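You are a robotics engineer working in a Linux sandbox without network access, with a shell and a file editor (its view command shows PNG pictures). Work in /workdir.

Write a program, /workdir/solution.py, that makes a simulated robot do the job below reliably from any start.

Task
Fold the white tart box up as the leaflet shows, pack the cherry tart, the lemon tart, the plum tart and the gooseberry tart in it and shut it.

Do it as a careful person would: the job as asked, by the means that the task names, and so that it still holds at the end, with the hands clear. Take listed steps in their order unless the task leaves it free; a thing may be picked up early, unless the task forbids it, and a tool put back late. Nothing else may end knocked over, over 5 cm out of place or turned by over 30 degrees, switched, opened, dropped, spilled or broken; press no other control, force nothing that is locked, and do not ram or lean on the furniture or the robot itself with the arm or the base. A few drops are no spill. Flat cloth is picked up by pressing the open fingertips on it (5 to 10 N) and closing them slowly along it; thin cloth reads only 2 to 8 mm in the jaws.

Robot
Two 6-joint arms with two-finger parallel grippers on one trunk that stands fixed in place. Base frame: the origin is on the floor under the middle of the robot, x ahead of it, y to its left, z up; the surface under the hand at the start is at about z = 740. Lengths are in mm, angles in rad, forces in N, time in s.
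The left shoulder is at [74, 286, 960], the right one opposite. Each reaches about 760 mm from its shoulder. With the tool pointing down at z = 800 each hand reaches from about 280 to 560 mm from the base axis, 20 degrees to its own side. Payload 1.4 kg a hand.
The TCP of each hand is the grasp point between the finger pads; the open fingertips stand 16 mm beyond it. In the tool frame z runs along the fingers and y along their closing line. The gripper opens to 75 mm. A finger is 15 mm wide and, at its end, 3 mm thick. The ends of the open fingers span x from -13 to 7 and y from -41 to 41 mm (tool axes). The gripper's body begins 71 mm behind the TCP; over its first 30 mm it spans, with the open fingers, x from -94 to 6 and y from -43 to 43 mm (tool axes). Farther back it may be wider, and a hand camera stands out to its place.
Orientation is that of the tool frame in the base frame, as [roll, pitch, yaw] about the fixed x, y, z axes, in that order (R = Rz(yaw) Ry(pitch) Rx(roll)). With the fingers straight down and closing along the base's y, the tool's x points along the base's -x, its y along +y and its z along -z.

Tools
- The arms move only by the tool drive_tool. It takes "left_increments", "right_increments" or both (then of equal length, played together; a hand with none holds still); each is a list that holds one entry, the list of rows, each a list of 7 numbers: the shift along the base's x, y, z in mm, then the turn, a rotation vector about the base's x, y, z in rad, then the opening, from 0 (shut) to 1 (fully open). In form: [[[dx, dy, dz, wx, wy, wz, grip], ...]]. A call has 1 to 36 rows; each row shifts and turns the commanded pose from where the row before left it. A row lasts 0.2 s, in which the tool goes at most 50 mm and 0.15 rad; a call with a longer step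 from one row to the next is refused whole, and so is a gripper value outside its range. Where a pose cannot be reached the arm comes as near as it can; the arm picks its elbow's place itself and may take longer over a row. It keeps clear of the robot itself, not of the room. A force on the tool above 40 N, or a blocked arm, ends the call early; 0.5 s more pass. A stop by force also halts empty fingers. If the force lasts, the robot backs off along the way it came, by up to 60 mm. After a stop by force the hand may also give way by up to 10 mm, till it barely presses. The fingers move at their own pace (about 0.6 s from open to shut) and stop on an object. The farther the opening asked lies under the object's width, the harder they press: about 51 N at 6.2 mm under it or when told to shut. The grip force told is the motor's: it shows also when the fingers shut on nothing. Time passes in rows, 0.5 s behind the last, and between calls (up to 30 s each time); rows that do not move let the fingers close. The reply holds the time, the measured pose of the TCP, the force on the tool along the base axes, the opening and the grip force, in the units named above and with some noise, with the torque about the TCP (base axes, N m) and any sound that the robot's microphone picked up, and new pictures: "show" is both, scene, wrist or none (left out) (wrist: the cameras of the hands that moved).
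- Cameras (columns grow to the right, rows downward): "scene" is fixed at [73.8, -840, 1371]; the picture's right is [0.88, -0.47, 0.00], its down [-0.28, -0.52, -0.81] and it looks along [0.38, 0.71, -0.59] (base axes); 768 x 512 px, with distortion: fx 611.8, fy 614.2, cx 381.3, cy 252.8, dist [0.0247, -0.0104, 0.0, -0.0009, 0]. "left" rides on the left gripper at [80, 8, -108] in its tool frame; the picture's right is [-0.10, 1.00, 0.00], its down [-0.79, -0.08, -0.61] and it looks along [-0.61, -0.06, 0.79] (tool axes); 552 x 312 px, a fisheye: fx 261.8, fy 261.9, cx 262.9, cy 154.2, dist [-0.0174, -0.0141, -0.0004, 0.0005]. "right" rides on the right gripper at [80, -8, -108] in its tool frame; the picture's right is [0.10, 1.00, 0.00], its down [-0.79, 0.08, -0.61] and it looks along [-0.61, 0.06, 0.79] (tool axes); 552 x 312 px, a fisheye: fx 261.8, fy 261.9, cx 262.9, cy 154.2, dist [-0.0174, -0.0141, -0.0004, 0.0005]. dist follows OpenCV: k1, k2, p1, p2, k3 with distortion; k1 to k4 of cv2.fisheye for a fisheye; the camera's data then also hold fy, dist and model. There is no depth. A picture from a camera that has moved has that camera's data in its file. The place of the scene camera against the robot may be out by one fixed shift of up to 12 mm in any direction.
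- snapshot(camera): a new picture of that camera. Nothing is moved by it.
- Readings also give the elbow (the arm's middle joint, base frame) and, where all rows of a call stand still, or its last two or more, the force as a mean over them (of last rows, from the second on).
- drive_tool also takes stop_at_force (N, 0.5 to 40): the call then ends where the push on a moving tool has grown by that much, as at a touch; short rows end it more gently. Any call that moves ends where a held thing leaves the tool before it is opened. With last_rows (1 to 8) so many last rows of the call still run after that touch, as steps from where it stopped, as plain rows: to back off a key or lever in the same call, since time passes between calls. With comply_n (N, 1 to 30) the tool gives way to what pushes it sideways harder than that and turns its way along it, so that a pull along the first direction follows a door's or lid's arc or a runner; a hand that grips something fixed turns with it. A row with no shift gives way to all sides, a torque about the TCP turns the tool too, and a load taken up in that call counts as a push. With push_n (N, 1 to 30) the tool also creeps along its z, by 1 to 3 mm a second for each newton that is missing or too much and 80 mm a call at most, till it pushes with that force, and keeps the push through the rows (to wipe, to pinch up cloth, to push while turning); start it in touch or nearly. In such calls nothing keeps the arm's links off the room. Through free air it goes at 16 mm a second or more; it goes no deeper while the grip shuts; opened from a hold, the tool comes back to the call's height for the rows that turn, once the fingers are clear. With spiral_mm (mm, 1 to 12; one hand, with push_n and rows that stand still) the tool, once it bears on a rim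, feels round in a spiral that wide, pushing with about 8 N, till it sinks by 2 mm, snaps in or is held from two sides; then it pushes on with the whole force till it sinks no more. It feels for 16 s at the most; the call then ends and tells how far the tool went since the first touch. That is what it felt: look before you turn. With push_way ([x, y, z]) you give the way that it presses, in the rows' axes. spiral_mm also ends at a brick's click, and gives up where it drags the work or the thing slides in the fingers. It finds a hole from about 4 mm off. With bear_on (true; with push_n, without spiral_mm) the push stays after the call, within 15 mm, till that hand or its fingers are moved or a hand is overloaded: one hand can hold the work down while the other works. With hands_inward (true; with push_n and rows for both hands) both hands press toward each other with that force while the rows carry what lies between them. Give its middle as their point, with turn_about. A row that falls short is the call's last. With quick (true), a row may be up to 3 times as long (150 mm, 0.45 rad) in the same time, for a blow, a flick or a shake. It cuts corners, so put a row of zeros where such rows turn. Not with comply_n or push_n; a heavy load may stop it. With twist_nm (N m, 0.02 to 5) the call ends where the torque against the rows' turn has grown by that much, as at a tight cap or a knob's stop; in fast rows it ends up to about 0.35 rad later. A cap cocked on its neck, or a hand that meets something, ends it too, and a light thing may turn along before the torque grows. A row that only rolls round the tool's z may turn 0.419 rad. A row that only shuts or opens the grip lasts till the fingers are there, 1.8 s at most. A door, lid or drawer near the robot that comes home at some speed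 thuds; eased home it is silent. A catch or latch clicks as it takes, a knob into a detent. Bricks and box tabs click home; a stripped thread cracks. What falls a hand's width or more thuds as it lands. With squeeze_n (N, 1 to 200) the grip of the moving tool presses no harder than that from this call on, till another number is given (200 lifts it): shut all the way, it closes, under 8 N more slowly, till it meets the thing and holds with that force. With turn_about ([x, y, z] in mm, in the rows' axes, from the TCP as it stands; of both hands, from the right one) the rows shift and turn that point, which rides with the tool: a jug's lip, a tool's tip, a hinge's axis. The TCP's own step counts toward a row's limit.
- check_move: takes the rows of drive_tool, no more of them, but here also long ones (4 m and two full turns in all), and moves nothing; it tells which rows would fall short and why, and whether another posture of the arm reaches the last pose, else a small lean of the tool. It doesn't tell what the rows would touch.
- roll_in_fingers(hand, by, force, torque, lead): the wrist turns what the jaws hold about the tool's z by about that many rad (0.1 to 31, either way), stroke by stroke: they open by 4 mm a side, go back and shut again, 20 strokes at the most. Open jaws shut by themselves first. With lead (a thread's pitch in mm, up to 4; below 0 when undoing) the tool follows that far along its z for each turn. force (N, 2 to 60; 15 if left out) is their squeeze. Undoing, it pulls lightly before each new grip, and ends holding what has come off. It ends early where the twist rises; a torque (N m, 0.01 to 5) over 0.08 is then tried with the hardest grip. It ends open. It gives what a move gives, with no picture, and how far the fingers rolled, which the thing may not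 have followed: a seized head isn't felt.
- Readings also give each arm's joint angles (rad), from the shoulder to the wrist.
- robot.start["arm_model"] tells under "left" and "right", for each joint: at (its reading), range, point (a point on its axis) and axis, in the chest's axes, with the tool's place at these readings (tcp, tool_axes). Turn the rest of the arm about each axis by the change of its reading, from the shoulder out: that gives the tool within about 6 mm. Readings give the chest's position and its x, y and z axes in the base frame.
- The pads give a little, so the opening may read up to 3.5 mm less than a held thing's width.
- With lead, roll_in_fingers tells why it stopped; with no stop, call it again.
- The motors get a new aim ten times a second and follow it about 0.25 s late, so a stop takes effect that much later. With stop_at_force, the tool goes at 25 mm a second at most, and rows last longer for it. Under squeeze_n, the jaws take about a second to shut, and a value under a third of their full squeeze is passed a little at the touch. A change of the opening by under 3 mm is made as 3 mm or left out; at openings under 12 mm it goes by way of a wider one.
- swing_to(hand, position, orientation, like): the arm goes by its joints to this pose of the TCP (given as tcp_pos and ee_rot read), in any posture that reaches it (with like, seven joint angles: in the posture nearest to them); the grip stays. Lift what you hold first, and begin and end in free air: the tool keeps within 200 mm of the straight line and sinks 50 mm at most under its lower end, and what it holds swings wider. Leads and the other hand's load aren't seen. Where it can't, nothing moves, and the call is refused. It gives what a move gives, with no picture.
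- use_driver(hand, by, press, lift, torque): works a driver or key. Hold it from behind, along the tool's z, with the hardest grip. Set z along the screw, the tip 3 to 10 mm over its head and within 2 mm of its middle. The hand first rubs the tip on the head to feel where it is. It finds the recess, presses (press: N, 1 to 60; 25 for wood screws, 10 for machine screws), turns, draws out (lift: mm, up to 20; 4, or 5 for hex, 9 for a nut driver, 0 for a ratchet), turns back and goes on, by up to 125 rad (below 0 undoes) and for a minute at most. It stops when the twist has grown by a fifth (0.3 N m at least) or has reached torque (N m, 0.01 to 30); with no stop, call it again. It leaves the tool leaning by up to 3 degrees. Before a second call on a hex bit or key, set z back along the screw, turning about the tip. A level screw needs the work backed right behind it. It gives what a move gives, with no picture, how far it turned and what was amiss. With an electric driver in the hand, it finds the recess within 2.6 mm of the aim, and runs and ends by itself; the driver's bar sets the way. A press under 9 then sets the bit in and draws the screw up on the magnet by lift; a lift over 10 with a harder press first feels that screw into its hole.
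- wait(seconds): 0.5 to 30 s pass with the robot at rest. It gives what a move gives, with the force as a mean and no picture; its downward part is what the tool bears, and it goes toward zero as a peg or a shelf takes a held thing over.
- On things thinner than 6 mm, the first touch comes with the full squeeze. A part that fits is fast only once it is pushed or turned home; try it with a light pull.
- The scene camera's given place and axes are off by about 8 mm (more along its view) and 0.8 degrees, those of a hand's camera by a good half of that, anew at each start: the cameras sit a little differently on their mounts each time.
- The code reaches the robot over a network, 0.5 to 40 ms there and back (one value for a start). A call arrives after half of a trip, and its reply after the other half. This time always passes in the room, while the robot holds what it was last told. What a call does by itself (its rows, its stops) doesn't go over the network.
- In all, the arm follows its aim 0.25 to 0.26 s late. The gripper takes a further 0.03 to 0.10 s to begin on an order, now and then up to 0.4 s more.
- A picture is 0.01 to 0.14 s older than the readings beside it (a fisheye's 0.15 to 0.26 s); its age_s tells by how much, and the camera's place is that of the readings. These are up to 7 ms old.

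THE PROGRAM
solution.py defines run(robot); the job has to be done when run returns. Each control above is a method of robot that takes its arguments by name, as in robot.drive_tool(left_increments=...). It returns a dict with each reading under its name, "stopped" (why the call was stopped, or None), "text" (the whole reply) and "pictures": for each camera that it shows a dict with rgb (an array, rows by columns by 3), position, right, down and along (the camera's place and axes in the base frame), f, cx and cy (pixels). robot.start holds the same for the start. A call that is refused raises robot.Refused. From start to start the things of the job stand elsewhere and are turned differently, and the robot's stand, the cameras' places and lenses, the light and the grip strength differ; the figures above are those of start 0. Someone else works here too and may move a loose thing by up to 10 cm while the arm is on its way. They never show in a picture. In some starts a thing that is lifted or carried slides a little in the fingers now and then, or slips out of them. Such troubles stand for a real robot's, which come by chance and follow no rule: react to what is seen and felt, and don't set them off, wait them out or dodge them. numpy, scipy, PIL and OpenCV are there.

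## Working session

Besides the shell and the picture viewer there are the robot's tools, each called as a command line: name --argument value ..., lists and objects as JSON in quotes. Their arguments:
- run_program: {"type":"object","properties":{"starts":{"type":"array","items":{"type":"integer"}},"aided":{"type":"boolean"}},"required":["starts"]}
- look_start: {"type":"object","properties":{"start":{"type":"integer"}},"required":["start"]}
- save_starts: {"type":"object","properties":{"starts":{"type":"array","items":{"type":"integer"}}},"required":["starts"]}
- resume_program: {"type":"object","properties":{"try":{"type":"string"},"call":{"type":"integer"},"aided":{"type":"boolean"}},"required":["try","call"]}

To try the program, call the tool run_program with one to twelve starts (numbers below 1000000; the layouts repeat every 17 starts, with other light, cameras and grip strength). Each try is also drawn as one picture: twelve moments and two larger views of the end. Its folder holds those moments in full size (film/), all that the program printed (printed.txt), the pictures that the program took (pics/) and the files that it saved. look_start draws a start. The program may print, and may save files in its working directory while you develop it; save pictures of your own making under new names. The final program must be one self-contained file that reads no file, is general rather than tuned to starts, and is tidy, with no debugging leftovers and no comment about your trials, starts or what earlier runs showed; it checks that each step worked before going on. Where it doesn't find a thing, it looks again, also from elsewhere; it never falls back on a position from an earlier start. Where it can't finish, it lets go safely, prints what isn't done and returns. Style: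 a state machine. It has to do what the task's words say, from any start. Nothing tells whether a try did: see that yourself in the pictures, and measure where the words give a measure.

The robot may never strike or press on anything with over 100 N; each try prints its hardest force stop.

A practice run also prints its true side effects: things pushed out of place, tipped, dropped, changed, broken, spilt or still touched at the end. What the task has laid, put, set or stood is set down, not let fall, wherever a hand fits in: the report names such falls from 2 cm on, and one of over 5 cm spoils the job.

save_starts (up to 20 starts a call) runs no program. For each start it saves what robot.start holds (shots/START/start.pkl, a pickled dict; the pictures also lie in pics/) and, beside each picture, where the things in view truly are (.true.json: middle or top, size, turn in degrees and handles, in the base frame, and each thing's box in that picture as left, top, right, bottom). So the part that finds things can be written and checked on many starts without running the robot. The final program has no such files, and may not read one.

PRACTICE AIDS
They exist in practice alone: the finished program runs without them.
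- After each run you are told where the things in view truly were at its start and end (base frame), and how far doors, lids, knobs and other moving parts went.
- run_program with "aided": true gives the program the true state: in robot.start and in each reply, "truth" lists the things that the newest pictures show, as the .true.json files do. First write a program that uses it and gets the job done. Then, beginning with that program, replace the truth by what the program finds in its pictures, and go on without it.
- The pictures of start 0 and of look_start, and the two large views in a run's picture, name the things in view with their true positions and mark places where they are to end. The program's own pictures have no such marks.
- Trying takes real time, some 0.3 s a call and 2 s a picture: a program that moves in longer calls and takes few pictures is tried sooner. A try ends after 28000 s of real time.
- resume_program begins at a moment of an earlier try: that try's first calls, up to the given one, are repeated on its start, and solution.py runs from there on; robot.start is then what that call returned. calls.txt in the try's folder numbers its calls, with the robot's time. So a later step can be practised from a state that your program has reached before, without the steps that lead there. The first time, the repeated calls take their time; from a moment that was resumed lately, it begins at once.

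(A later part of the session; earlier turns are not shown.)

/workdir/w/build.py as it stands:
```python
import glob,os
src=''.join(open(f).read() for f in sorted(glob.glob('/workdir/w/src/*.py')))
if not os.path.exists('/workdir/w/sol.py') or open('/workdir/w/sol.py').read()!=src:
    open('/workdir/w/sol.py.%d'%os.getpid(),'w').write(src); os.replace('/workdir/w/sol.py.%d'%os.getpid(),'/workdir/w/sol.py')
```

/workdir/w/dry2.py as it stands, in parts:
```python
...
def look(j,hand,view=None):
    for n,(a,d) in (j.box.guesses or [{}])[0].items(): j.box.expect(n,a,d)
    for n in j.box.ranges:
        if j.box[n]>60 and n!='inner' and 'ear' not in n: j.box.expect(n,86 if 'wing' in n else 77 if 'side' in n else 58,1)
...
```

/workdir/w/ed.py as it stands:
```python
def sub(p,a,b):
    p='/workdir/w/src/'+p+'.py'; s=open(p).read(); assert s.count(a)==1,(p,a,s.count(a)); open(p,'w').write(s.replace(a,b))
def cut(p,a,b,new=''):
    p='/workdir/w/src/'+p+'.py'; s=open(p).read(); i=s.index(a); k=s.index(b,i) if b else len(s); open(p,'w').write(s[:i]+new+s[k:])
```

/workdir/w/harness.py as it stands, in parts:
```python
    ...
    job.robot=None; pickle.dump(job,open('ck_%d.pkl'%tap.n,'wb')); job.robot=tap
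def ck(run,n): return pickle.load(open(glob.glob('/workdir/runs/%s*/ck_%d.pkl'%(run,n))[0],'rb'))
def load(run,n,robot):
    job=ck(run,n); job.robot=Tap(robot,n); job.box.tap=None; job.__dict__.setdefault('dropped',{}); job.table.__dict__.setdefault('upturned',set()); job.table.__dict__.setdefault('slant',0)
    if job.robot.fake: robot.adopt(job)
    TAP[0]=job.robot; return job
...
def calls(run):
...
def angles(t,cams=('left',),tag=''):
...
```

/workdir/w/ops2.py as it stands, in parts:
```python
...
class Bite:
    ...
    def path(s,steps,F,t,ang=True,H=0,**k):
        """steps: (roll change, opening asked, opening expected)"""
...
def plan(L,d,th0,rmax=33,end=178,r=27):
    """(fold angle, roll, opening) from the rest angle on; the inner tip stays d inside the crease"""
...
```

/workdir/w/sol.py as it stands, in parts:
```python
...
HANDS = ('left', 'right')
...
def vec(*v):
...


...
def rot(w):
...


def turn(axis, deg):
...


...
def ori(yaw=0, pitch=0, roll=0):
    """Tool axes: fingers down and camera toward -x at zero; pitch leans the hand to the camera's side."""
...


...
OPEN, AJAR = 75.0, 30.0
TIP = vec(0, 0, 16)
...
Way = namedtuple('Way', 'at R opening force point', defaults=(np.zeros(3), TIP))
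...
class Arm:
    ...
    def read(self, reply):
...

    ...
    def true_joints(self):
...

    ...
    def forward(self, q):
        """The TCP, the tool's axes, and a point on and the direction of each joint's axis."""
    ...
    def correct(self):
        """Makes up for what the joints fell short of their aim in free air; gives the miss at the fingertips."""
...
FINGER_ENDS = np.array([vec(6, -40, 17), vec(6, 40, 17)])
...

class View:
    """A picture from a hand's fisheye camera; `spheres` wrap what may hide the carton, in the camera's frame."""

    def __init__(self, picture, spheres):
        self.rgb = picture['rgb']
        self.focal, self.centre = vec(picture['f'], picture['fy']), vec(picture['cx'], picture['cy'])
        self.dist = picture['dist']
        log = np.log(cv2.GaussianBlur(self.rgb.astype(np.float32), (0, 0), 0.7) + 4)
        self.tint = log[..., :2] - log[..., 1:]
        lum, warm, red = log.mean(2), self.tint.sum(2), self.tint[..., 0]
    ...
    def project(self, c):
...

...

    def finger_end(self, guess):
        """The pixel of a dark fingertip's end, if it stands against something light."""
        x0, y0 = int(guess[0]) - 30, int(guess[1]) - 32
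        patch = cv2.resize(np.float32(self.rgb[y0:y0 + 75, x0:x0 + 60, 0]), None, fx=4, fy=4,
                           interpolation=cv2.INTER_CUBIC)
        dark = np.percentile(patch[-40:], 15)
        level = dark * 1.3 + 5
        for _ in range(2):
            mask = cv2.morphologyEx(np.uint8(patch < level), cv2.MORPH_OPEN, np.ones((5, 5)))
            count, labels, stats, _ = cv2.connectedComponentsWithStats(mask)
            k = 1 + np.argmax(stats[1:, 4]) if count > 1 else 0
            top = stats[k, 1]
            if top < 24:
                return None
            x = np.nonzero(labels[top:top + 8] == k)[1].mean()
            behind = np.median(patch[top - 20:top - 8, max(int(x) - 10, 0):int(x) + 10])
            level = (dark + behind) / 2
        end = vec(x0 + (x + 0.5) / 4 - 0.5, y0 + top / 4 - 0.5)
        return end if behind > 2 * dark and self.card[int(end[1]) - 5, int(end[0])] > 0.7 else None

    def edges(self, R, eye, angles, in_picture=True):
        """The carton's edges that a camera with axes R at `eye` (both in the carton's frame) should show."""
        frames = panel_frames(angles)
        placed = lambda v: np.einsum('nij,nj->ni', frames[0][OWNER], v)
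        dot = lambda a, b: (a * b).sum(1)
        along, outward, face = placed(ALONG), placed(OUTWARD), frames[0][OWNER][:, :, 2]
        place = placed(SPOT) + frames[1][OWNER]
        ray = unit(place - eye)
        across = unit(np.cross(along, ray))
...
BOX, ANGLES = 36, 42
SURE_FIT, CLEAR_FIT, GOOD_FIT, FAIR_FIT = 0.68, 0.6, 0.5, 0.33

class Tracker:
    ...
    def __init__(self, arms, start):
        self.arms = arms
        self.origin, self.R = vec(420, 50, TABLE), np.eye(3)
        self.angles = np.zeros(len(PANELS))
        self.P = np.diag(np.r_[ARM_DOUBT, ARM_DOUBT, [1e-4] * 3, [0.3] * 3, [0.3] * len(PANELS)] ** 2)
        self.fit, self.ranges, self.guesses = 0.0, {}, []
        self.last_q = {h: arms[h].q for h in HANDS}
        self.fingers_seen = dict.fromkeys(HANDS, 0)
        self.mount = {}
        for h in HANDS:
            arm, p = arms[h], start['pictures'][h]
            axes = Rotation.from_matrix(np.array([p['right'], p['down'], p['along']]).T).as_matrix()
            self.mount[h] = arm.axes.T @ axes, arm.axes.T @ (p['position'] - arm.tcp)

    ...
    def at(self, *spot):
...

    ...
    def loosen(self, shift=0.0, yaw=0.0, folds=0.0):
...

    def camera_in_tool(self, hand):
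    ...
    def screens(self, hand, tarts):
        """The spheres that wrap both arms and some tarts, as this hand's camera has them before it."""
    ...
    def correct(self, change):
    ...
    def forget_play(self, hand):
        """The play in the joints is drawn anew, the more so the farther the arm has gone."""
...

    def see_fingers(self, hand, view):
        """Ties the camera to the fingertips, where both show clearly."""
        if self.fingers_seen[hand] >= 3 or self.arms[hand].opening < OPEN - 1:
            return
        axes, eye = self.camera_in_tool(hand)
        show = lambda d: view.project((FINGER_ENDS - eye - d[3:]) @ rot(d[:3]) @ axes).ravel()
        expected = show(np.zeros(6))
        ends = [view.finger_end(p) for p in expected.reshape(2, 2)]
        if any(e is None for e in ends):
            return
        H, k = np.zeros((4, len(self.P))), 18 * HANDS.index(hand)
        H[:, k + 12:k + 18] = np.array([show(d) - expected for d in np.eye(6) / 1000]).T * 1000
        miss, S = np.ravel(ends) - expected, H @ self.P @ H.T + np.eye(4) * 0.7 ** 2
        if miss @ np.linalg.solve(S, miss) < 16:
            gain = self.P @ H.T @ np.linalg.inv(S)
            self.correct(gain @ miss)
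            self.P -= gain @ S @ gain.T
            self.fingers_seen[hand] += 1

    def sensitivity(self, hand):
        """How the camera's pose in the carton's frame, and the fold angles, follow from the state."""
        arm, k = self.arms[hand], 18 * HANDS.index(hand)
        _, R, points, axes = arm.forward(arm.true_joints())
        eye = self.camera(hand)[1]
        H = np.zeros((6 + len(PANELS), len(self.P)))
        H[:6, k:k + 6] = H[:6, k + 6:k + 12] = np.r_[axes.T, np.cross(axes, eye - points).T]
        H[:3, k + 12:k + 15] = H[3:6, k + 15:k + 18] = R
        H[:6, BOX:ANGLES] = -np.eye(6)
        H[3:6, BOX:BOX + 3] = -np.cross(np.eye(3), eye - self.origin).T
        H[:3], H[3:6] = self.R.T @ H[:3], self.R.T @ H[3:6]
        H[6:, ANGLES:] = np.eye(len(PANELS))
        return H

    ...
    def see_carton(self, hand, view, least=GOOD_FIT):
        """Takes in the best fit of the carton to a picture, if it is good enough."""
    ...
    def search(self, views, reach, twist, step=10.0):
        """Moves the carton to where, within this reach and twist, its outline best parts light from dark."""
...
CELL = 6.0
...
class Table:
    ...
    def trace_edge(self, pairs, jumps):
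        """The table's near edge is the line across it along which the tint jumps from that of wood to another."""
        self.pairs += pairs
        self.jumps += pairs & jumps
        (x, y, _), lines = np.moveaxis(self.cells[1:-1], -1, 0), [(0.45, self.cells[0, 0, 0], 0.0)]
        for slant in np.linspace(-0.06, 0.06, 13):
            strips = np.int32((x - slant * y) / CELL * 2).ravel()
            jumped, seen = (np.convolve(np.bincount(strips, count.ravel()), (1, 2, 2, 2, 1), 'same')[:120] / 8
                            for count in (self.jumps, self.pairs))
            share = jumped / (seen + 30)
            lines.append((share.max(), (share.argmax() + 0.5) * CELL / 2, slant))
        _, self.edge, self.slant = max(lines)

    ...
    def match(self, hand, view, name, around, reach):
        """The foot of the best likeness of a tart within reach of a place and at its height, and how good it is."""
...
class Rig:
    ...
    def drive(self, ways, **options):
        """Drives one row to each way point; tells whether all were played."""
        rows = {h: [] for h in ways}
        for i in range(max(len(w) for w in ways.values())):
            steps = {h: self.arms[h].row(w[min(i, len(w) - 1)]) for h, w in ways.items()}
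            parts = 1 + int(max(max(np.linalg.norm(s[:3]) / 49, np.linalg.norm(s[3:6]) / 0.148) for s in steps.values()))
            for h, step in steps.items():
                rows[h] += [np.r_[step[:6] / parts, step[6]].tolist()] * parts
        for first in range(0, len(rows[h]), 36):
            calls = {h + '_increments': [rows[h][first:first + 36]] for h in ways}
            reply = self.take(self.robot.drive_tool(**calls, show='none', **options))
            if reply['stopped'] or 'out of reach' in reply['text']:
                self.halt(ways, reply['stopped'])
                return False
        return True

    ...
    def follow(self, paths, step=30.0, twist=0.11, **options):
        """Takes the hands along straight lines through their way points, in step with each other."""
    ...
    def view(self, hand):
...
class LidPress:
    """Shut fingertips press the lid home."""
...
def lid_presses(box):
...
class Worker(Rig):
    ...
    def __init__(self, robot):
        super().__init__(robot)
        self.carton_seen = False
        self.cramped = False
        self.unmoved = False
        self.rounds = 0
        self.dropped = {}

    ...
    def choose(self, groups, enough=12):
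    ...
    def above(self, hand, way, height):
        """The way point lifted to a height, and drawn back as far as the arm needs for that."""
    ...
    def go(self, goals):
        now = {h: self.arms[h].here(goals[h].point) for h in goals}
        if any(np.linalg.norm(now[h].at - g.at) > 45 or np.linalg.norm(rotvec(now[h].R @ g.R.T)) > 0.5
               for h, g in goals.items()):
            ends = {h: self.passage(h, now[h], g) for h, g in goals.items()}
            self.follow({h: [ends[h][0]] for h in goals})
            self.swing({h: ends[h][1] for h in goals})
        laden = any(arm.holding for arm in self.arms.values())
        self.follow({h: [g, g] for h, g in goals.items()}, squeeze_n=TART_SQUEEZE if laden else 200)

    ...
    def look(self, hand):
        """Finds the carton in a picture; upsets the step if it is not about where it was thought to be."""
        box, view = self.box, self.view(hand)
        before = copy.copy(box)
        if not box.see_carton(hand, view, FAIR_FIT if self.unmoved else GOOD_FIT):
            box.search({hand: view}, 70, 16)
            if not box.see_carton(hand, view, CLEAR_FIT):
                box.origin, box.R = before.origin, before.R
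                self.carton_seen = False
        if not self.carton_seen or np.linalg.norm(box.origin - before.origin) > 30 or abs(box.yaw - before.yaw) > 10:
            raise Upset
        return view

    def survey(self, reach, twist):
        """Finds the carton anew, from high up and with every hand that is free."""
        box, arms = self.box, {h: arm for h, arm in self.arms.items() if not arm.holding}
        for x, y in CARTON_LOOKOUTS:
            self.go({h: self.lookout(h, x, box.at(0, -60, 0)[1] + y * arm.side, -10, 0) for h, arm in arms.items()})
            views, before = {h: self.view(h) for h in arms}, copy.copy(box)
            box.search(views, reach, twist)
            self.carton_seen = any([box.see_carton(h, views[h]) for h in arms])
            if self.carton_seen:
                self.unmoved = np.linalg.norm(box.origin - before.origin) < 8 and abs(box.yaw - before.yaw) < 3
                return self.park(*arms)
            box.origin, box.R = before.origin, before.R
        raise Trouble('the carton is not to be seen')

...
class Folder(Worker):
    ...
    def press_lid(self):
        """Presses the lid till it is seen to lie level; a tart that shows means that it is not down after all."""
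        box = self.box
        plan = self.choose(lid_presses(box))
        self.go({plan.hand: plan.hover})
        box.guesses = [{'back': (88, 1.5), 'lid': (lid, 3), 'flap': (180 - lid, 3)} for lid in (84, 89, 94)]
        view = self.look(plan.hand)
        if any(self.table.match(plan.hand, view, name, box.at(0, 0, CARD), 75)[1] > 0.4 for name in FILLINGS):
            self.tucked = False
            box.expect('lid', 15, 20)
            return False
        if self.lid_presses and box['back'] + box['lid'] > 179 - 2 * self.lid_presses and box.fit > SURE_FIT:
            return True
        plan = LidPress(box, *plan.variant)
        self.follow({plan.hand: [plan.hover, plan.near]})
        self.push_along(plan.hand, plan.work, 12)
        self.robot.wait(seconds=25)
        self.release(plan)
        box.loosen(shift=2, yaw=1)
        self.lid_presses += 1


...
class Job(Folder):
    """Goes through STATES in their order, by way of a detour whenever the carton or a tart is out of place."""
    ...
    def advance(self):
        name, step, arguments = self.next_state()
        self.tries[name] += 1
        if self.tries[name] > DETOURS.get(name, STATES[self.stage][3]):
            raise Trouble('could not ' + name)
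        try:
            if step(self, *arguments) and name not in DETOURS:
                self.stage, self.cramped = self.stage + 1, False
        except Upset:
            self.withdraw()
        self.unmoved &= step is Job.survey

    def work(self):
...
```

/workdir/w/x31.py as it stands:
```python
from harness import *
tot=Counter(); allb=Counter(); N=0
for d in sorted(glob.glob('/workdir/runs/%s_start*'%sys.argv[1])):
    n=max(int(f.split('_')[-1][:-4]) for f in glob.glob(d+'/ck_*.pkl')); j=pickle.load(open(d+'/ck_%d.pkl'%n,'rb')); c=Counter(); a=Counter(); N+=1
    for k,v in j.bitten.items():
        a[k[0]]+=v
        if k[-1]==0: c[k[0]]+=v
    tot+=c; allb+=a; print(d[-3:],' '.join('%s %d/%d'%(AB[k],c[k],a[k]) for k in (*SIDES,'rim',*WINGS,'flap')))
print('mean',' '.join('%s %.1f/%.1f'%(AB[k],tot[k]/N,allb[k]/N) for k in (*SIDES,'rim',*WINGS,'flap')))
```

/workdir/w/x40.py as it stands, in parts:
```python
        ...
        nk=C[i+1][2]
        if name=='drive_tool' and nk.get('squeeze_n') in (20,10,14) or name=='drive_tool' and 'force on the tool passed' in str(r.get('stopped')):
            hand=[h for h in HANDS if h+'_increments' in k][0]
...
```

View /workdir/w/m.png

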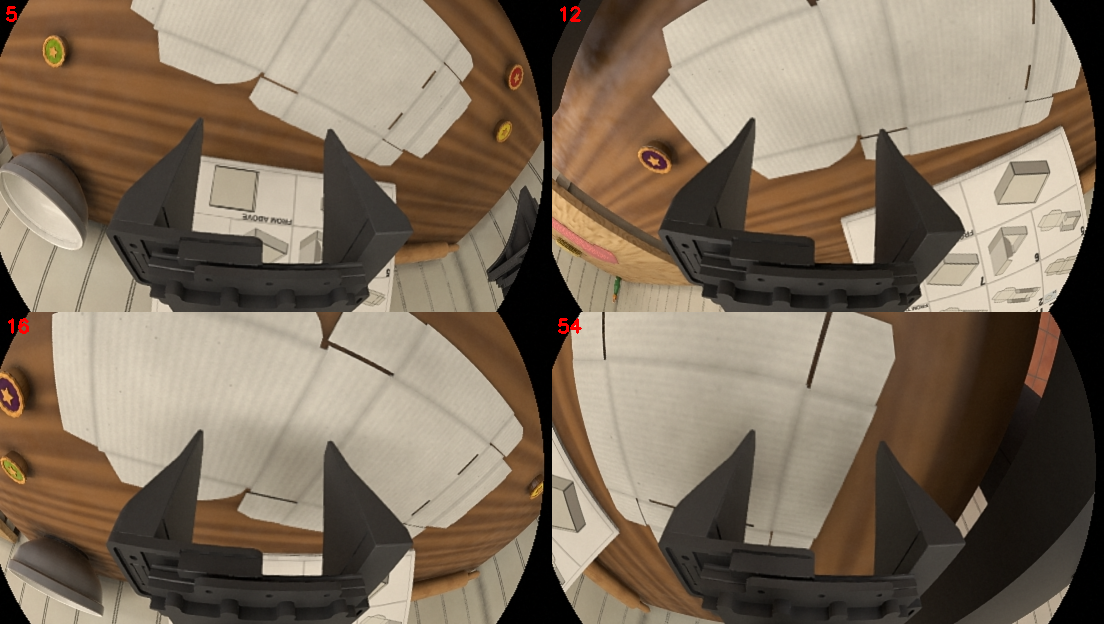

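```bash
cd /workdir/w; export OMP_NUM_THREADS=1 OPENBLAS_NUM_THREADS=1; cat > x42.py <<'E'
from harness import *
def fe(red,guess):
    x0, y0 = int(guess[0]) - 30, int(guess[1]) - 32
    patch = cv2.resize(np.float32(red[y0:y0 + 75, x0:x0 + 60]), None, fx=4, fy=4, interpolation=cv2.INTER_CUBIC)
    dark = np.percentile(patch[-40:], 15)
    level = dark * 1.3 + 5
    for _ in range(2):
        mask = cv2.morphologyEx(np.uint8(patch < level), cv2.MORPH_OPEN, np.ones((5, 5)))
        count, labels, stats, _ = cv2.connectedComponentsWithStats(mask)
        k = 1 + np.argmax(stats[1:, 4]) if count > 1 else 0
        top = stats[k, 1]
        if top < 24: return vec(np.nan,np.nan,0)
        x = np.nonzero(labels[top:top + 8] == k)[1].mean()
        behind = np.median(patch[top - 20:top - 8, max(int(x) - 10, 0):int(x) + 10])
        level = (dark + behind) / 2
    return vec(x0 + (x + 0.5) / 4 - 0.5, y0 + top / 4 - 0.5, behind/dark)
if __name__=='__main__':
  ims=[]
  for d in sorted(glob.glob('/workdir/runs/%s_start*'%sys.argv[1])):
    ns=sorted(int(x.split('look_')[1][:-4]) for x in glob.glob(d+'/look_*')); L={h:[] for h in HANDS}
    for n in ns[:44]:
        _,hand,box,pic,T,fresh=pickle.load(open(d+'/look_%d.pkl'%n,'rb'))
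        if box.arms[hand].opening>OPEN-1: L[hand].append((box,pic))
    for h in HANDS:
        box,pic=L[h][0]; v=View(pic,box.screens(h,[])); axes,eye=box.mount[h]; g=v.project((FINGER_ENDS-eye)@axes)
        S=[[],[]]
        for b,p in L[h]:
            v=View(p,b.screens(h,[]))
            for k in (0,1):
                e=v.finger_end(g[k])
                if e is not None: S[k].append(e)
        ref=np.array([np.median(s,0) for s in S]); bad=sum(np.linalg.norm(np.array(s)-r,axis=1).__gt__(1.5).sum() for s,r in zip(S,ref))
        o=''
        for c in (3,7):
            red=np.max([p['rgb'][...,0] for _,p in L[h][:c]],0); e=np.array([fe(red,x) for x in g])
            o+=' | %s %s'%((e[:,:2]-ref).ravel().round(1),e[:,2].round(1))
        print(d[-3:],h[0],len(S[0]),len(S[1]),'bad',bad,o)
E
(python x42.py 111 > o1.txt & python x42.py 103 > o2.txt; wait); cat o1.txt o2.txt
```

```text
105 l 14 7 bad 2  | [-0.   0.   0.1 -0.2] [4.2 2.5] | [-0.   0.   0.1 -0.2] [4.2 2.3]
105 r 6 8 bad 4  | [0.  0.  0.  0.5] [3.7 3.2] | [0.  0.  0.  0.5] [3.4 3.4]
108 l 13 2 bad 1  | [-0.1  0.   0.   0. ] [3.9 2.5] | [ 0.  -0.2  0.   0. ] [4.1 2.5]
108 r 9 9 bad 2  | [-0.1  0.   0.1  0. ] [3.2 2.7] | [-0.1  0.   0.2  0. ] [3.2 3. ]
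111 l 14 11 bad 1  | [-0.1  0.   0.  -0.2] [4. 3.] | [-0.   0.   0.  -0.2] [4.5 2.6]
111 r 5 8 bad 2  | [ 0.1 -0.2  0.   0. ] [3.3 3.1] | [-0.  -0.2 -0.2  0. ] [3.2 3.5]
112 l 11 6 bad 2  | [-0.  -0.2  0.1  0. ] [3.8 3.1] | [-0.  -0.2  0.1  0. ] [3.8 3.1]
112 r 8 14 bad 1  | [-0.   0.   0.   0.1] [3.6 3.3] | [-0.1  0.   0.1 -0.1] [3.7 3.2]
113 l 14 14 bad 2  | [ 0.  -0.2  0.2  0. ] [3.9 2.5] | [ 0.  -0.2  0.2  0. ] [3.9 2.5]
113 r 5 6 bad 1  | [ 0.   0.  -0.   0.1] [3.5 2.8] | [-0.   0.  -0.   0.1] [3.5 2.9]
115 l 20 6 bad 2  | [-0.   0.   0.1  0. ] [4.1 2.6] | [-0.1  0.   0.1  0. ] [4.2 2.5]
115 r 6 8 bad 0  | [0.  0.  0.1 0. ] [3.3 3.2] | [-0.  0.  0.  0.] [3.3 3.1]
116 l 13 9 bad 0  | [-0.   0.   0.1 -0.2] [3.9 2.7] | [-0.   0.   0.1 -0.2] [3.9 2.6]
116 r 7 9 bad 2  | [-0.   0.2  0.   0.2] [3.  2.7] | [-0.1  0.2  0.   0. ] [2.9 2.9]
117 l 19 10 bad 3  | [-0.   0.   0.1  0. ] [4.1 2.3] | [-0.   0.   0.1  0. ] [3.9 2.5]
117 r 2 5 bad 4  | [ 0.  -0.2 -1.2  0.2] [3.2 2.8] | [ 0.  -0.2 -1.7 -0.2] [3.1 3.3]
118 l 15 13 bad 6  | [-0.  0.  0.  0.] [3.6 3. ] | [-0.1  0.   0.1  0. ] [3.6 3.1]
118 r 3 6 bad 2  | [ 0.   0.  -0.2 -0.1] [3.3 2.6] | [ 0.1 -0.2 -0.1 -0.1] [3.1 2.7]
119 l 9 5 bad 0  | [-0.  -0.2  0.   0. ] [4. 3.] | [-0.  -0.2  0.   0. ] [4.  2.9]
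119 r 23 7 bad 2  | [-0.   0.   0.1  0. ] [3.6 3.2] | [-0.   0.2  0.   0. ] [3.3 3.4]
129 l 12 7 bad 3  | [-0.3  0.  -0.  -0.2] [4.  2.8] | [-0.3  0.  -0.  -0.2] [4.  2.8]
129 r 8 14 bad 2  | [-0.   0.   0.1 -0.2] [3.9 3.3] | [-0.2  0.   0.1 -0.2] [3.7 3.2]
130 l 15 12 bad 1  | [-0.   0.   0.1 -0.2] [4.1 2.8] | [-0.   0.   0.1 -0.2] [4.3 2.8]
130 r 6 7 bad 1  | [-0.  0.  0.  0.] [3.4 3. ] | [-0.1  0.   0.   0. ] [3.4 3. ]
103 l 18 11 bad 2  | [-0.   0.   0.1  0. ] [3.9 2.5] | [ 0.  -0.2  0.1  0. ] [3.9 2.5]
103 r 3 7 bad 1  | [ 0.  0. -0.  0.] [3.5 3. ] | [ 0.  0. -0.  0.] [3.4 3.1]
104 l 15 10 bad 0  | [0.1 0.  0.1 0. ] [4.3 2.7] | [-0.   0.2  0.1  0. ] [4.3 2.9]
104 r 3 8 bad 1  | [-0.  0.  0.  0.] [3.6 2.9] | [-0.1  0.  -0.   0. ] [3.4 3.1]
105 l 8 6 bad 2  | [ 0.   0.   0.2 -0.2] [4.2 2.5] | [ 0.   0.   0.2 -0.2] [4.2 2.3]
105 r 10 12 bad 4  | [-0.   0.   0.  -0.1] [3.8 3.2] | [-0.  -0.2  0.  -0.1] [3.6 3.4]
106 l 11 10 bad 2  | [-0.   0.   0.1  0. ] [3.6 2.6] | [-0.  0. -0.  0.] [3.5 2.8]
106 r 4 6 bad 0  | [-0.  0.  0.  0.] [3.  2.7] | [-0.  0.  0.  0.] [2.9 2.9]
107 l 14 11 bad 0  | [-0.  0.  0.  0.] [4.4 3. ] | [-0.  0.  0.  0.] [4.6 3. ]
107 r 6 9 bad 0  | [-0.   0.  -0.1  0. ] [3.3 3. ] | [-0.   0.  -0.1  0. ] [3.3 2.9]
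108 l 17 2 bad 2  | [-0.   0.   0.  -0.1] [3.9 2.5] | [-0.   0.   0.1 -0.1] [3.9 2.5]
108 r 8 8 bad 3  | [-0.1 -0.2  0.  -0.2] [3.2 2.7] | [-0.  -0.2  0.1 -0.2] [3.2 3. ]
109 l 17 11 bad 1  | [-0.2  0.   0.2  0. ] [3.9 2.8] | [-0.1  0.   0.4  0. ] [3.9 2.8]
109 r 2 6 bad 1  | [-0.   0.   0.1  0. ] [3.3 2.8] | [-0.   0.   0.1  0. ] [3.2 2.6]
110 l 7 4 bad 0  | [-0.1 -0.2  0.   0. ] [3.8 3. ] | [-0.1 -0.2  0.   0. ] [3.8 3. ]
110 r 7 16 bad 1  | [ 0.   0.   0.1 -0.2] [3.4 2.8] | [ 0.   0.   0.1 -0.2] [3.3 2.6]
111 l 17 9 bad 1  | [-0.  0. -0.  0.] [4.1 3. ] | [ 0.  0. -0.  0.] [4.5 2.7]
111 r 5 7 bad 2  | [ 0.  -0.2 -0.   0. ] [3.3 3.1] | [-0.1 -0.2 -0.3  0. ] [3.3 3.6]
112 l 17 12 bad 1  | [-0.  -0.2  0.   0. ] [3.9 2.8] | [-0.  -0.2  0.   0. ] [3.9 2.8]
112 r 4 8 bad 1  | [-0.  0. -0.  0.] [3.6 3.3] | [-0.   0.  -0.  -0.2] [3.7 3.2]
113 l 16 11 bad 3  | [ 0.  -0.2  0.2  0. ] [3.9 2.4] | [ 0.  -0.2  0.2  0. ] [3.9 2.4]
113 r 6 10 bad 1  | [ 0.   0.  -0.1  0. ] [3.5 2.8] | [-0.  0.  0.  0.] [3.5 2.8]
114 l 5 12 bad 0  | [-0.  0.  0.  0.] [4.  2.4] | [-0.  0.  0.  0.] [4.  2.4]
114 r 4 9 bad 0  | [-0.1  0.  -0.1  0. ] [2.9 3. ] | [-0.1  0.   0.   0. ] [2.9 2.9]
```

```bash
cd /workdir/w; export OMP_NUM_THREADS=1 OPENBLAS_NUM_THREADS=1; cat > /tmp/e.py <<'E'
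import sys; sys.path.insert(0,'/workdir/w')
from ed import *
cut('b_see',"    def finger_end(self, guess):","    def edges(self, R, eye","")
sub('b_see',"class View:\n",'''def finger_end(image, guess):
    """The pixel of a dark fingertip's end, if it stands against something light."""
    x0, y0 = int(guess[0]) - 30, int(guess[1]) - 32
    patch = cv2.resize(np.float32(image[y0:y0 + 75, x0:x0 + 60]), None, fx=4, fy=4, interpolation=cv2.INTER_CUBIC)
    dark = np.percentile(patch[-40:], 15)
    level = dark * 1.3 + 5
    for _ in range(2):
        mask = cv2.morphologyEx(np.uint8(patch < level), cv2.MORPH_OPEN, np.ones((5, 5)))
        count, labels, stats, _ = cv2.connectedComponentsWithStats(mask)
        k = 1 + np.argmax(stats[1:, 4]) if count > 1 else 0
        top = stats[k, 1]
        if top < 24:
            return None
        x = np.nonzero(labels[top:top + 8] == k)[1].mean()
        behind = np.median(patch[top - 20:top - 8, max(int(x) - 10, 0):int(x) + 10])
        level = (dark + behind) / 2
    return vec(x0 + (x + 0.5) / 4 - 0.5, y0 + top / 4 - 0.5) if behind > 1.8 * dark else None


class View:
''')
sub('b_see',"self.fingers_seen = dict.fromkeys(HANDS, 0)","self.glimpses = {h: [] for h in HANDS}")
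cut('b_see',"    def see_fingers(self","    def sensitivity",'''    def see_fingers(self, hand, view):
        """Ties the camera to the fingertips, once: in the lightest parts of several pictures they stand out clearly."""
        if hand not in self.glimpses or self.arms[hand].opening < OPEN - 1:
            return
        self.glimpses[hand].append(view.rgb[..., 0])
        axes, eye = self.camera_in_tool(hand)
        show = lambda d: view.project((FINGER_ENDS - eye - d[3:]) @ rot(d[:3]) @ axes).ravel()
        expected = show(np.zeros(6))
        ends = [finger_end(np.max(self.glimpses[hand], 0), p) for p in expected.reshape(2, 2)]
        if len(self.glimpses[hand]) < 3 or any(end is None for end in ends):
            return
        H, k = np.zeros((4, len(self.P))), 18 * HANDS.index(hand)
        H[:, k + 12:k + 18] = np.array([show(d) - expected for d in np.eye(6) / 1000]).T * 1000
        S = H @ self.P @ H.T + np.eye(4) * 0.5 ** 2
        gain = self.P @ H.T @ np.linalg.inv(S)
        self.correct(gain @ (np.ravel(ends) - expected))
        self.P -= gain @ S @ gain.T
        del self.glimpses[hand]

''')
E
python /tmp/e.py; grep -n "fingers_seen\|finger_end" src/*.py dry2.py harness.py
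cat > x43.py <<'E'
from harness import *
import sol
sol.log=lambda *a,**k:None
# replay the looks up to the first landings with the present calibration; print contact heights old/new
for d in sorted(sum((glob.glob('/workdir/runs/%s*'%a.replace('s','_start')) for a in sys.argv[1:]),[])):
    run=d.split('/')[-1]; C=list(calls(run)); looks=sorted(int(x.split('look_')[1][:-4]) for x in glob.glob(d+'/look_*')); cks=sorted(int(x.split('ck_')[1][:-4]) for x in glob.glob(d+'/ck_*'))
    j0=ck(run,0); B=j0.box; B.glimpses={h:[] for h in HANDS}; first=True; o=[]; old=None
    for i,(n,name,k,r) in enumerate(C[:-1]):
        if len(o)>=8: break
        if n in looks:
            _,hand,box,pic,T,fresh=pickle.load(open(d+'/look_%d.pkl'%n,'rb'))
            for h in HANDS:
                e=B.arms[h].errors; B.arms[h].__dict__.update(box.arms[h].__dict__); B.arms[h].errors=e
            v=View(pic,B.screens(hand,[])); B.forget_play(hand); B.see_fingers(hand,v)
            if 28<n<cks[1]: continue
            if first: B.search({hand:v},200,44); first=False
            elif n>cks[1]:
                B.angles=box.angles.copy(); B.ranges=dict(box.ranges); B.loosen(shift=5,yaw=2,folds=3)
                if old is not None and np.linalg.norm(box.origin-old.origin)>15: B.origin=B.origin+box.origin-old.origin; B.R=turn(Z,box.yaw-old.yaw)@B.R; B.loosen(8,4)
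            if not B.see_carton(hand,v): B.search({hand:v},70,16); B.see_carton(hand,v)
            old=box
        nk=C[i+1][2]
        if name=='drive_tool' and nk.get('squeeze_n') in (20,10,14) or name=='drive_tool' and 'force on the tool passed' in str(r.get('stopped')):
            hand=[h for h in HANDS if h+'_increments' in k][0]
            if r.get('stopped'): r=C[i-1][3]
            zs=[]
            for b in (ck(run,[c for c in cks if c>n][0]).box,B):
                a=b.arms[hand]; a.read(r); F=np.array(r[hand+'_force'])
                tcp,R,pts,axes=a.forward(a.q+a.offset); a.torque=np.cross(axes,tcp+R@TIP-pts)@-F
                tcp,R=a.forward(a.true_joints())[:2]
                zs.append(min(((tcp+R@vec(x,s*(a.opening/2+1.5),16)-b.origin)@b.R)[2] for x in (7,-10) for s in (-1,1))-3)
            o.append('%s%.0f>%.0f'%('' if hand=='right' else 'L',*zs))
    print(run,' '.join(o),list(B.glimpses))
E
(timeout 570 python x43.py 111s119 103s113 103s110 111s105 111s112 111s115 111s108 > o1.txt 2>&1 & timeout 570 python x43.py 111s130 111s129 111s117 103s109 111s118 103s106 111s116 > o2.txt 2>&1; wait); cat o1.txt o2.txt
```

```text
src/b_see.py:115:def finger_end(image, guess):
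src/b_see.py:406:        ends = [finger_end(np.max(self.glimpses[hand], 0), p) for p in expected.reshape(2, 2)]
103_start110 4>2 4>2 3>1 3>0 2>-0 1>-1 L-1>-1 L-1>-1 []
103_start113 L-1>-1 L-0>-1 L-2>-3 L0>-0 L-0>-1 9>1 8>0 L-0>-0 []
111_start105 -1>0 2>3 1>2 2>3 L-3>-2 L-5>-5 L-4>-3 L-1>-0 []
111_start108 L-3>-2 L-2>-1 L-1>-0 L-1>0 1>1 2>2 1>1 0>0 []
111_start112 -1>-3 L-3>-7 L-2>-6 L-3>-7 -4>-4 0>-0 -1>-1 -1>-2 []
111_start115 L-4>-3 L2>2 L0>0 L-1>-1 1>0 1>0 L-3>-3 L1>1 []
111_start119 13>0 15>3 16>4 14>1 15>3 15>4 12>0 15>4 []
103_start106 -1>-1 -0>-0 0>0 L3>3 L2>2 L1>1 L0>0 L0>-0 []
103_start109 L1>1 L-1>-1 L-1>-1 L-2>-1 L3>4 L2>2 L3>3 L3>3 []
111_start116 L-2>-2 1>2 1>2 L-3>-2 L0>1 L-1>-1 L0>0 L-1>-2 []
111_start117 L-1>-1 L-0>1 L0>2 L-2>-2 L-3>-2 L-2>-1 L-1>-1 L-3>-3 []
111_start118 L-3>-4 L-1>-2 L-2>-2 L-1>-2 L-3>-3 L1>1 L1>1 L-1>-1 []
111_start129 -2>-3 L-2>-2 L-2>-2 L-1>-2 -4>-5 -0>-1 -1>-2 0>-0 []
111_start130 L-6>-6 L-2>-2 L-1>-1 L-5>-6 L-9>-10 L-3>-4 L-1>-2 L-0>-1 []
```

```bash
cd /workdir/w; export OMP_NUM_THREADS=1 OPENBLAS_NUM_THREADS=1; cat > /tmp/e.py <<'E'
import sys; sys.path.insert(0,'/workdir/w')
from ed import *
sub('b_see',"SURE_FIT, CLEAR_FIT, GOOD_FIT, FAIR_FIT = 0.68, 0.6, 0.5, 0.33","SURE_FIT, CLEAR_FIT, GOOD_FIT = 0.68, 0.6, 0.5")
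sub('e_job',"        self.unmoved = False\n","        self.false_alarms = 0\n")
sub('e_job','''upsets the step if it is not about where it was thought to be."""''','''upsets the step if it is not about where it was thought to be.

        The oftener it was missed and then found unmoved, the poorer a picture of it will do.
        """''')
sub('e_job',"FAIR_FIT if self.unmoved else GOOD_FIT","GOOD_FIT - 0.2 * self.false_alarms")
sub('e_job',"""                self.unmoved = np.linalg.norm(box.origin - before.origin) < 8 and abs(box.yaw - before.yaw) < 3
""","""                unmoved = np.linalg.norm(box.origin - before.origin) < 8 and abs(box.yaw - before.yaw) < 3
                self.false_alarms = unmoved * (self.false_alarms + 1)
""")
sub('f_steps',"        self.unmoved &= step is Job.survey\n","        if self.carton_seen and step is not Job.survey:\n            self.false_alarms = 0\n")
sub('f_steps',"""        plan = self.choose(lid_presses(box))
        self.go({plan.hand: plan.hover})
        box.guesses = [{'back': (88, 1.5), 'lid': (lid, 3), 'flap': (180 - lid, 3)} for lid in (84, 89, 94)]
        view = self.look(plan.hand)
        if any(self.table.match(plan.hand, view, name,""","""        self.go({'left': self.above('left', Way(box.at(-65, 65, 0), box.R @ ori(0, 0), OPEN), 150)})
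        box.guesses = [{'back': (88, 1.5), 'lid': (lid, 3), 'flap': (180 - lid, 3)} for lid in (84, 89, 94)]
        view = self.look('left')
        if any(self.table.match('left', view, name,""")
sub('f_steps',"""        plan = LidPress(box, *plan.variant)
        self.follow({plan.hand: [plan.hover, plan.near]})
""","""        plan = self.choose(lid_presses(box))
        self.follow({plan.hand: [plan.hover, plan.near]})
""")
sub('b_table',"'same')[:120] / 8","'same')[:int(720 / CELL)] / 8")
E
python /tmp/e.py; python x31.py 111; sed -i "s/job.table.__dict__.setdefault('slant',0)/job.table.__dict__.setdefault('slant',0); job.__dict__.setdefault('false_alarms',0); job.box.__dict__.setdefault('glimpses',{})/" harness.py; cat dry2.py | head -60; cat devrun.py
```

```text
105 FS 3/6 NS 1/7 ri 2/6 FW 2/4 NW 2/4 fl 1/3
108 FS 1/4 NS 1/4 ri 1/4 FW 1/3 NW 1/3 fl 1/3
111 FS 2/5 NS 2/5 ri 2/5 FW 1/3 NW 1/4 fl 1/3
112 FS 1/5 NS 1/5 ri 1/4 FW 1/3 NW 1/3 fl 1/4
113 FS 1/5 NS 1/4 ri 2/7 FW 1/3 NW 1/2 fl 1/3
115 FS 1/3 NS 1/3 ri 1/6 FW 1/3 NW 1/4 fl 1/3
116 FS 1/4 NS 1/5 ri 0/0 FW 0/0 NW 0/0 fl 0/0
117 FS 1/3 NS 1/4 ri 1/3 FW 2/4 NW 1/3 fl 1/3
118 FS 1/4 NS 1/4 ri 1/7 FW 1/4 NW 1/3 fl 1/5
119 FS 1/4 NS 14/16 ri 2/4 FW 1/5 NW 1/3 fl 1/3
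129 FS 1/4 NS 1/4 ri 1/7 FW 2/4 NW 1/1 fl 0/0
130 FS 2/6 NS 1/4 ri 1/7 FW 1/3 NW 1/3 fl 1/5
mean FS 1.3/4.4 NS 2.2/5.4 ri 1.2/5.0 FW 1.2/3.2 NW 1.0/2.8 fl 0.8/2.9
import sys; sys.path.insert(0,'/workdir/w')
from harness import *
import json
os.chdir('/tmp')
class Fake:
    Refused=Exception
    def __init__(s,n):
        s.start=pickle.load(open(f'/workdir/shots/{n}/start.pkl','rb')); s.start['truth']=json.load(open(f'/workdir/shots/{n}/pics/000_scene.true.json'))['things']; s.start.update(stopped=None,text='')
        s.arms={h:Arm(h,s.start) for h in HANDS}; s.r=dict(s.start); s.worst={}; s.rows=0; s.calls=0
    def adopt(s,job):
        for h in HANDS: s.arms[h].command=job.arms[h].command
    def snapshot(s,camera): return {k:s.start[k] for k in ('pictures','truth')}
    def check_move(s,**k): return dict(s.r,text='fine')
    def wait(s,**k): return s.r
    def drive_tool(s,**k):
        s.calls+=1; s.r=dict(s.r); n=max(len(v[0]) for kk,v in k.items() if kk.endswith('increments')); s.rows+=n; assert n<=36
        for i in range(n):
            for h,a in s.arms.items():
                if h+'_increments' in k:
                    r=np.array(k[h+'_increments'][0][i]); assert np.linalg.norm(r[:3])<=50 and np.linalg.norm(r[3:6])<=0.15,r
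                    a.command=a.command[0]+r[:3],rot(r[3:6])@a.command[1]; a.opening=max(2.3,75*r[6])
                a.q,spare=a.inverse(*a.command); m=min((a.q-a.limits[:,0]).min(),(a.limits[:,1]-a.q).min())
                if spare<0 or m<0: s.flag('reach '+h,min(spare,m*200))
            H=[a.hull(a.q,a.opening) for a in s.arms.values()]; g=(np.linalg.norm(H[0][:,None]-H[1],axis=2)-HULL_RADIUS-HULL_RADIUS[:,None]).min()
            if g<8: s.flag('gap',g)
        for h,a in s.arms.items():
            q=np.zeros(7); q[JOINTS]=a.q; s.r.update({h+'_joint angles':q,h+'_tcp_pos':a.command[0],h+'_ee_rot':Rotation.from_matrix(a.command[1]).as_euler('xyz'),h+'_opening':a.opening})
        if s.worst: print('  !call',s.calls,{k:round(v) for k,v in s.worst.items()},[a.command[0].round().tolist() for a in s.arms.values()]); s.worst={}
        return s.r
    def flag(s,k,v): s.worst[k]=min(s.worst.get(k,99),v)
def things(j):
    T={}
    for c in ('scene','left','right'):
        for t in json.load(open(f'/workdir/shots/{j.robot.robot.k}/pics/000_{c}.true.json'))['things']: T[t['name']]=t
    b=T['white tart box']; j.box.R=turn(Z,b['yaw']-180); j.box.origin=vec(*b['centre'][:2],740)-j.box.R[:,1]*1.8; j.carton_seen=True
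    j.table.tarts={n:vec(*T[n+' tart']['centre'][:2],740) for n in FILLINGS}; c=j.table.cells
    j.table.edge=float(os.environ.get('EDGE',{10:312,11:320}.get(j.robot.robot.k,176))); j.table.bare[:]=(c[...,0]>min(b['centre'][0]-150,220))&(np.abs(c[...,1])<600)
    j.table.white[:]=(c[...,0]>b['centre'][0]+200)&(np.abs(c[...,1]-b['centre'][1]+70)<200); j.table.bare&=~j.table.white
    under=(cdist(c.reshape(-1,3),j.box.marks()).min(1)<30).reshape(c.shape[:2]); j.table.bare&=~under
def look(j,hand,view=None):
    for n,(a,d) in (j.box.guesses or [{}])[0].items(): j.box.expect(n,a,d)
    for n in j.box.ranges:
        if j.box[n]>60 and n!='inner' and 'ear' not in n: j.box.expect(n,86 if 'wing' in n else 77 if 'side' in n else 58,1)
    if j.stage==len(STATES)-1 and j.tries['shut the lid']>1: j.box.expect('lid',92,1); j.box.expect('back',88,1); j.box.expect('flap',90,1)
    j.box.fit,j.box.ranges,j.box.guesses=1,{},[]
def count(j,h,v):
    for n,f in list(j.table.tarts.items()):
        if j.in_carton(f): j.table.packed[n]=(j.table.tarts.pop(n)-j.box.origin)@j.box.R
_ft=Worker.find_tarts
def ft(j,chart=False):
    for x,y,yaw,pitch in TABLE_LOOKOUTS: j.go({h:j.lookout(h,x,y*a.side,yaw,pitch) for h,a in j.arms.items()})
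Worker.survey=lambda j,*a:things(j); Worker.look=look; Worker.find_tarts=ft; Worker.spot_tart=lambda *a:0; Worker.count_packed=count; Rig.view=lambda *a:None
Tracker.see_carton=lambda *a:True; Folder.grip_point=lambda *a:GRIP; Folder.check_grip=lambda *a:None; Arm.correct=lambda s:0
Table.match=lambda *a:(a[4],0)
_f=Fake.__init__
def init(s,n): _f(s,n); s.k=n
Fake.__init__=init; Fake.Refused=KeyboardInterrupt
if __name__=='__main__':
    for n in sys.argv[1:] or [14]:
        f=Fake(int(n)); t=time.time(); j=fresh(f); j.work()
import sys; sys.path.insert(0,'/workdir/w')
from harness import *
def run(robot):
    j=fresh(robot); j.work(); finish(j)
```

```bash
cd /workdir/w; export OMP_NUM_THREADS=1 OPENBLAS_NUM_THREADS=1; sed -i 's/{10:312,11:320}/{10:305,11:326}/' dry2.py; (timeout 570 python dry2.py 0 1 2 3 4 5 6 7 10 > d1.txt 2>&1 & timeout 570 python dry2.py 8 9 11 12 13 14 15 16 > d2.txt 2>&1; wait); cat d1.txt d2.txt | grep -E "!call|NO PLAN|UPSET|Stopped|Error|dry done|NO ROUTE|goal" | cut -c1-170
```

```text
    goal [380. -10. 740.] edge 176.0 0.00 in way []
0 dry done 658 calls 4906 rows 13 s
    goal [380.  20. 740.] edge 176.0 0.00 in way ['cherry']
1 dry done 663 calls 4855 rows 19 s
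    goal [380.   5. 740.] edge 176.0 0.00 in way ['plum', 'gooseberry']
2 dry done 685 calls 4954 rows 21 s
    goal [380.   5. 740.] edge 176.0 0.00 in way ['gooseberry']
3 dry done 666 calls 4891 rows 13 s
    goal [380.   5. 740.] edge 176.0 0.00 in way ['plum', 'gooseberry']
    goal [380.   5. 740.] edge 176.0 0.00 in way ['gooseberry']
    goal [380.   5. 740.] edge 176.0 0.00 in way []
    goal [380.   5. 740.] edge 176.0 0.00 in way []
4 dry done 719 calls 5153 rows 25 s
    goal [380.   5. 740.] edge 176.0 0.00 in way ['plum']
5 dry done 681 calls 5026 rows 17 s
    goal [369.   5. 740.] edge 176.0 0.00 in way ['plum']
6 dry done 670 calls 4882 rows 20 s
    goal [380.   5. 740.] edge 176.0 0.00 in way ['plum']
7 dry done 669 calls 4905 rows 15 s
    goal [397. -25. 740.] edge 305.0 0.00 in way []
10 dry done 685 calls 5123 rows 17 s
    goal [380.   5. 740.] edge 176.0 0.00 in way ['lemon', 'gooseberry']
8 dry done 691 calls 5027 rows 22 s
    goal [380.   5. 740.] edge 176.0 0.00 in way ['plum']
9 dry done 669 calls 4899 rows 14 s
    goal [416.   5. 740.] edge 326.0 0.00 in way []
    carry NO ROUTE
11 dry done 653 calls 4892 rows 22 s
    goal [380.   5. 740.] edge 176.0 0.00 in way ['cherry', 'plum', 'gooseberry']
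    goal [380.   5. 740.] edge 176.0 0.00 in way ['plum', 'gooseberry']
    goal [380.   5. 740.] edge 176.0 0.00 in way ['gooseberry']
    goal [380.   5. 740.] edge 176.0 0.00 in way []
    goal [380.   5. 740.] edge 176.0 0.00 in way []
12 dry done 714 calls 5117 rows 27 s
    goal [380.   5. 740.] edge 176.0 0.00 in way ['gooseberry']
13 dry done 644 calls 4769 rows 13 s
    goal [380.   5. 740.] edge 176.0 0.00 in way ['plum']
14 dry done 670 calls 4909 rows 19 s
    goal [369.  20. 740.] edge 176.0 0.00 in way []
15 dry done 643 calls 4775 rows 17 s
    goal [380.   5. 740.] edge 176.0 0.00 in way ['plum']
16 dry done 669 calls 4938 rows 18 s
```

```bash
cd /workdir/w; export OMP_NUM_THREADS=1 OPENBLAS_NUM_THREADS=1; python dry2.py 11 | grep -B3 -A12 "NO ROUTE" | cut -c1-200 | grep -v "^#"; grep -h "carry " /workdir/runs/111_start113/log.txt /workdir/runs/111_start130/log.txt /workdir/runs/103_start113/log.txt; grep -c "NO ROUTE" /workdir/runs/111_*/log.txt /workdir/runs/103_*/log.txt | grep -v ":0"; grep find_tarts /workdir/runs/111_start130/log.txt
```

```text
    carry (-24 437 48) (-0 150 48) (-0 150 118)
    room 14 (gooseberry,right,-18,18,75) (gooseberry,right,-45,18,64)
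    carry NO ROUTE
    room 27 (left,90,-25,0) (right,20)
    room 40 (left,5)
    room 40 (left,0,20)
The box is folded, packed and shut.
11 dry done 653 calls 4892 rows 21 s
    carry (213 309 48) (90 150 48) (90 150 111)
    carry (148 -400 48) (200 -250 48) (200 -90 48) (200 -90 118)
    carry (-27 445 48) (-0 150 48) (-0 150 118)
    carry NO ROUTE
    carry (3 -406 48) (180 -252 48) (200 -90 48) (191 -94 118)
    carry (210 302 48) (90 150 48) (90 150 111)
    carry (113 -406 48) (190 -251 48) (181 -97 48) (181 -97 118)
    carry (-17 447 48) (0 150 48) (0 150 118)
    carry (-31 -404 48) (175 -250 48) (175 -20 48) (166 -24 118)
    carry (213 312 49) (90 150 49) (90 150 111)
    carry (160 -401 49) (175 -250 49) (175 -90 49) (175 -90 116)
    carry NO ROUTE
    carry (41 -476 49) (175 -250 49) (166 -25 49) (158 -30 118)
    carry (-26 445 49) (0 150 49) (0 150 118)
/workdir/runs/111_start108/log.txt:1
/workdir/runs/111_start113/log.txt:1
/workdir/runs/103_start104/log.txt:1
/workdir/runs/103_start108/log.txt:2
/workdir/runs/103_start111/log.txt:1
/workdir/runs/103_start113/log.txt:1
    #50 find_tarts  c(400 448)d(+8 +6) g(398 -405)d(+4 +1) p(545 -400)d(+10 +4) l(635 308)d(+12 +8)
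```

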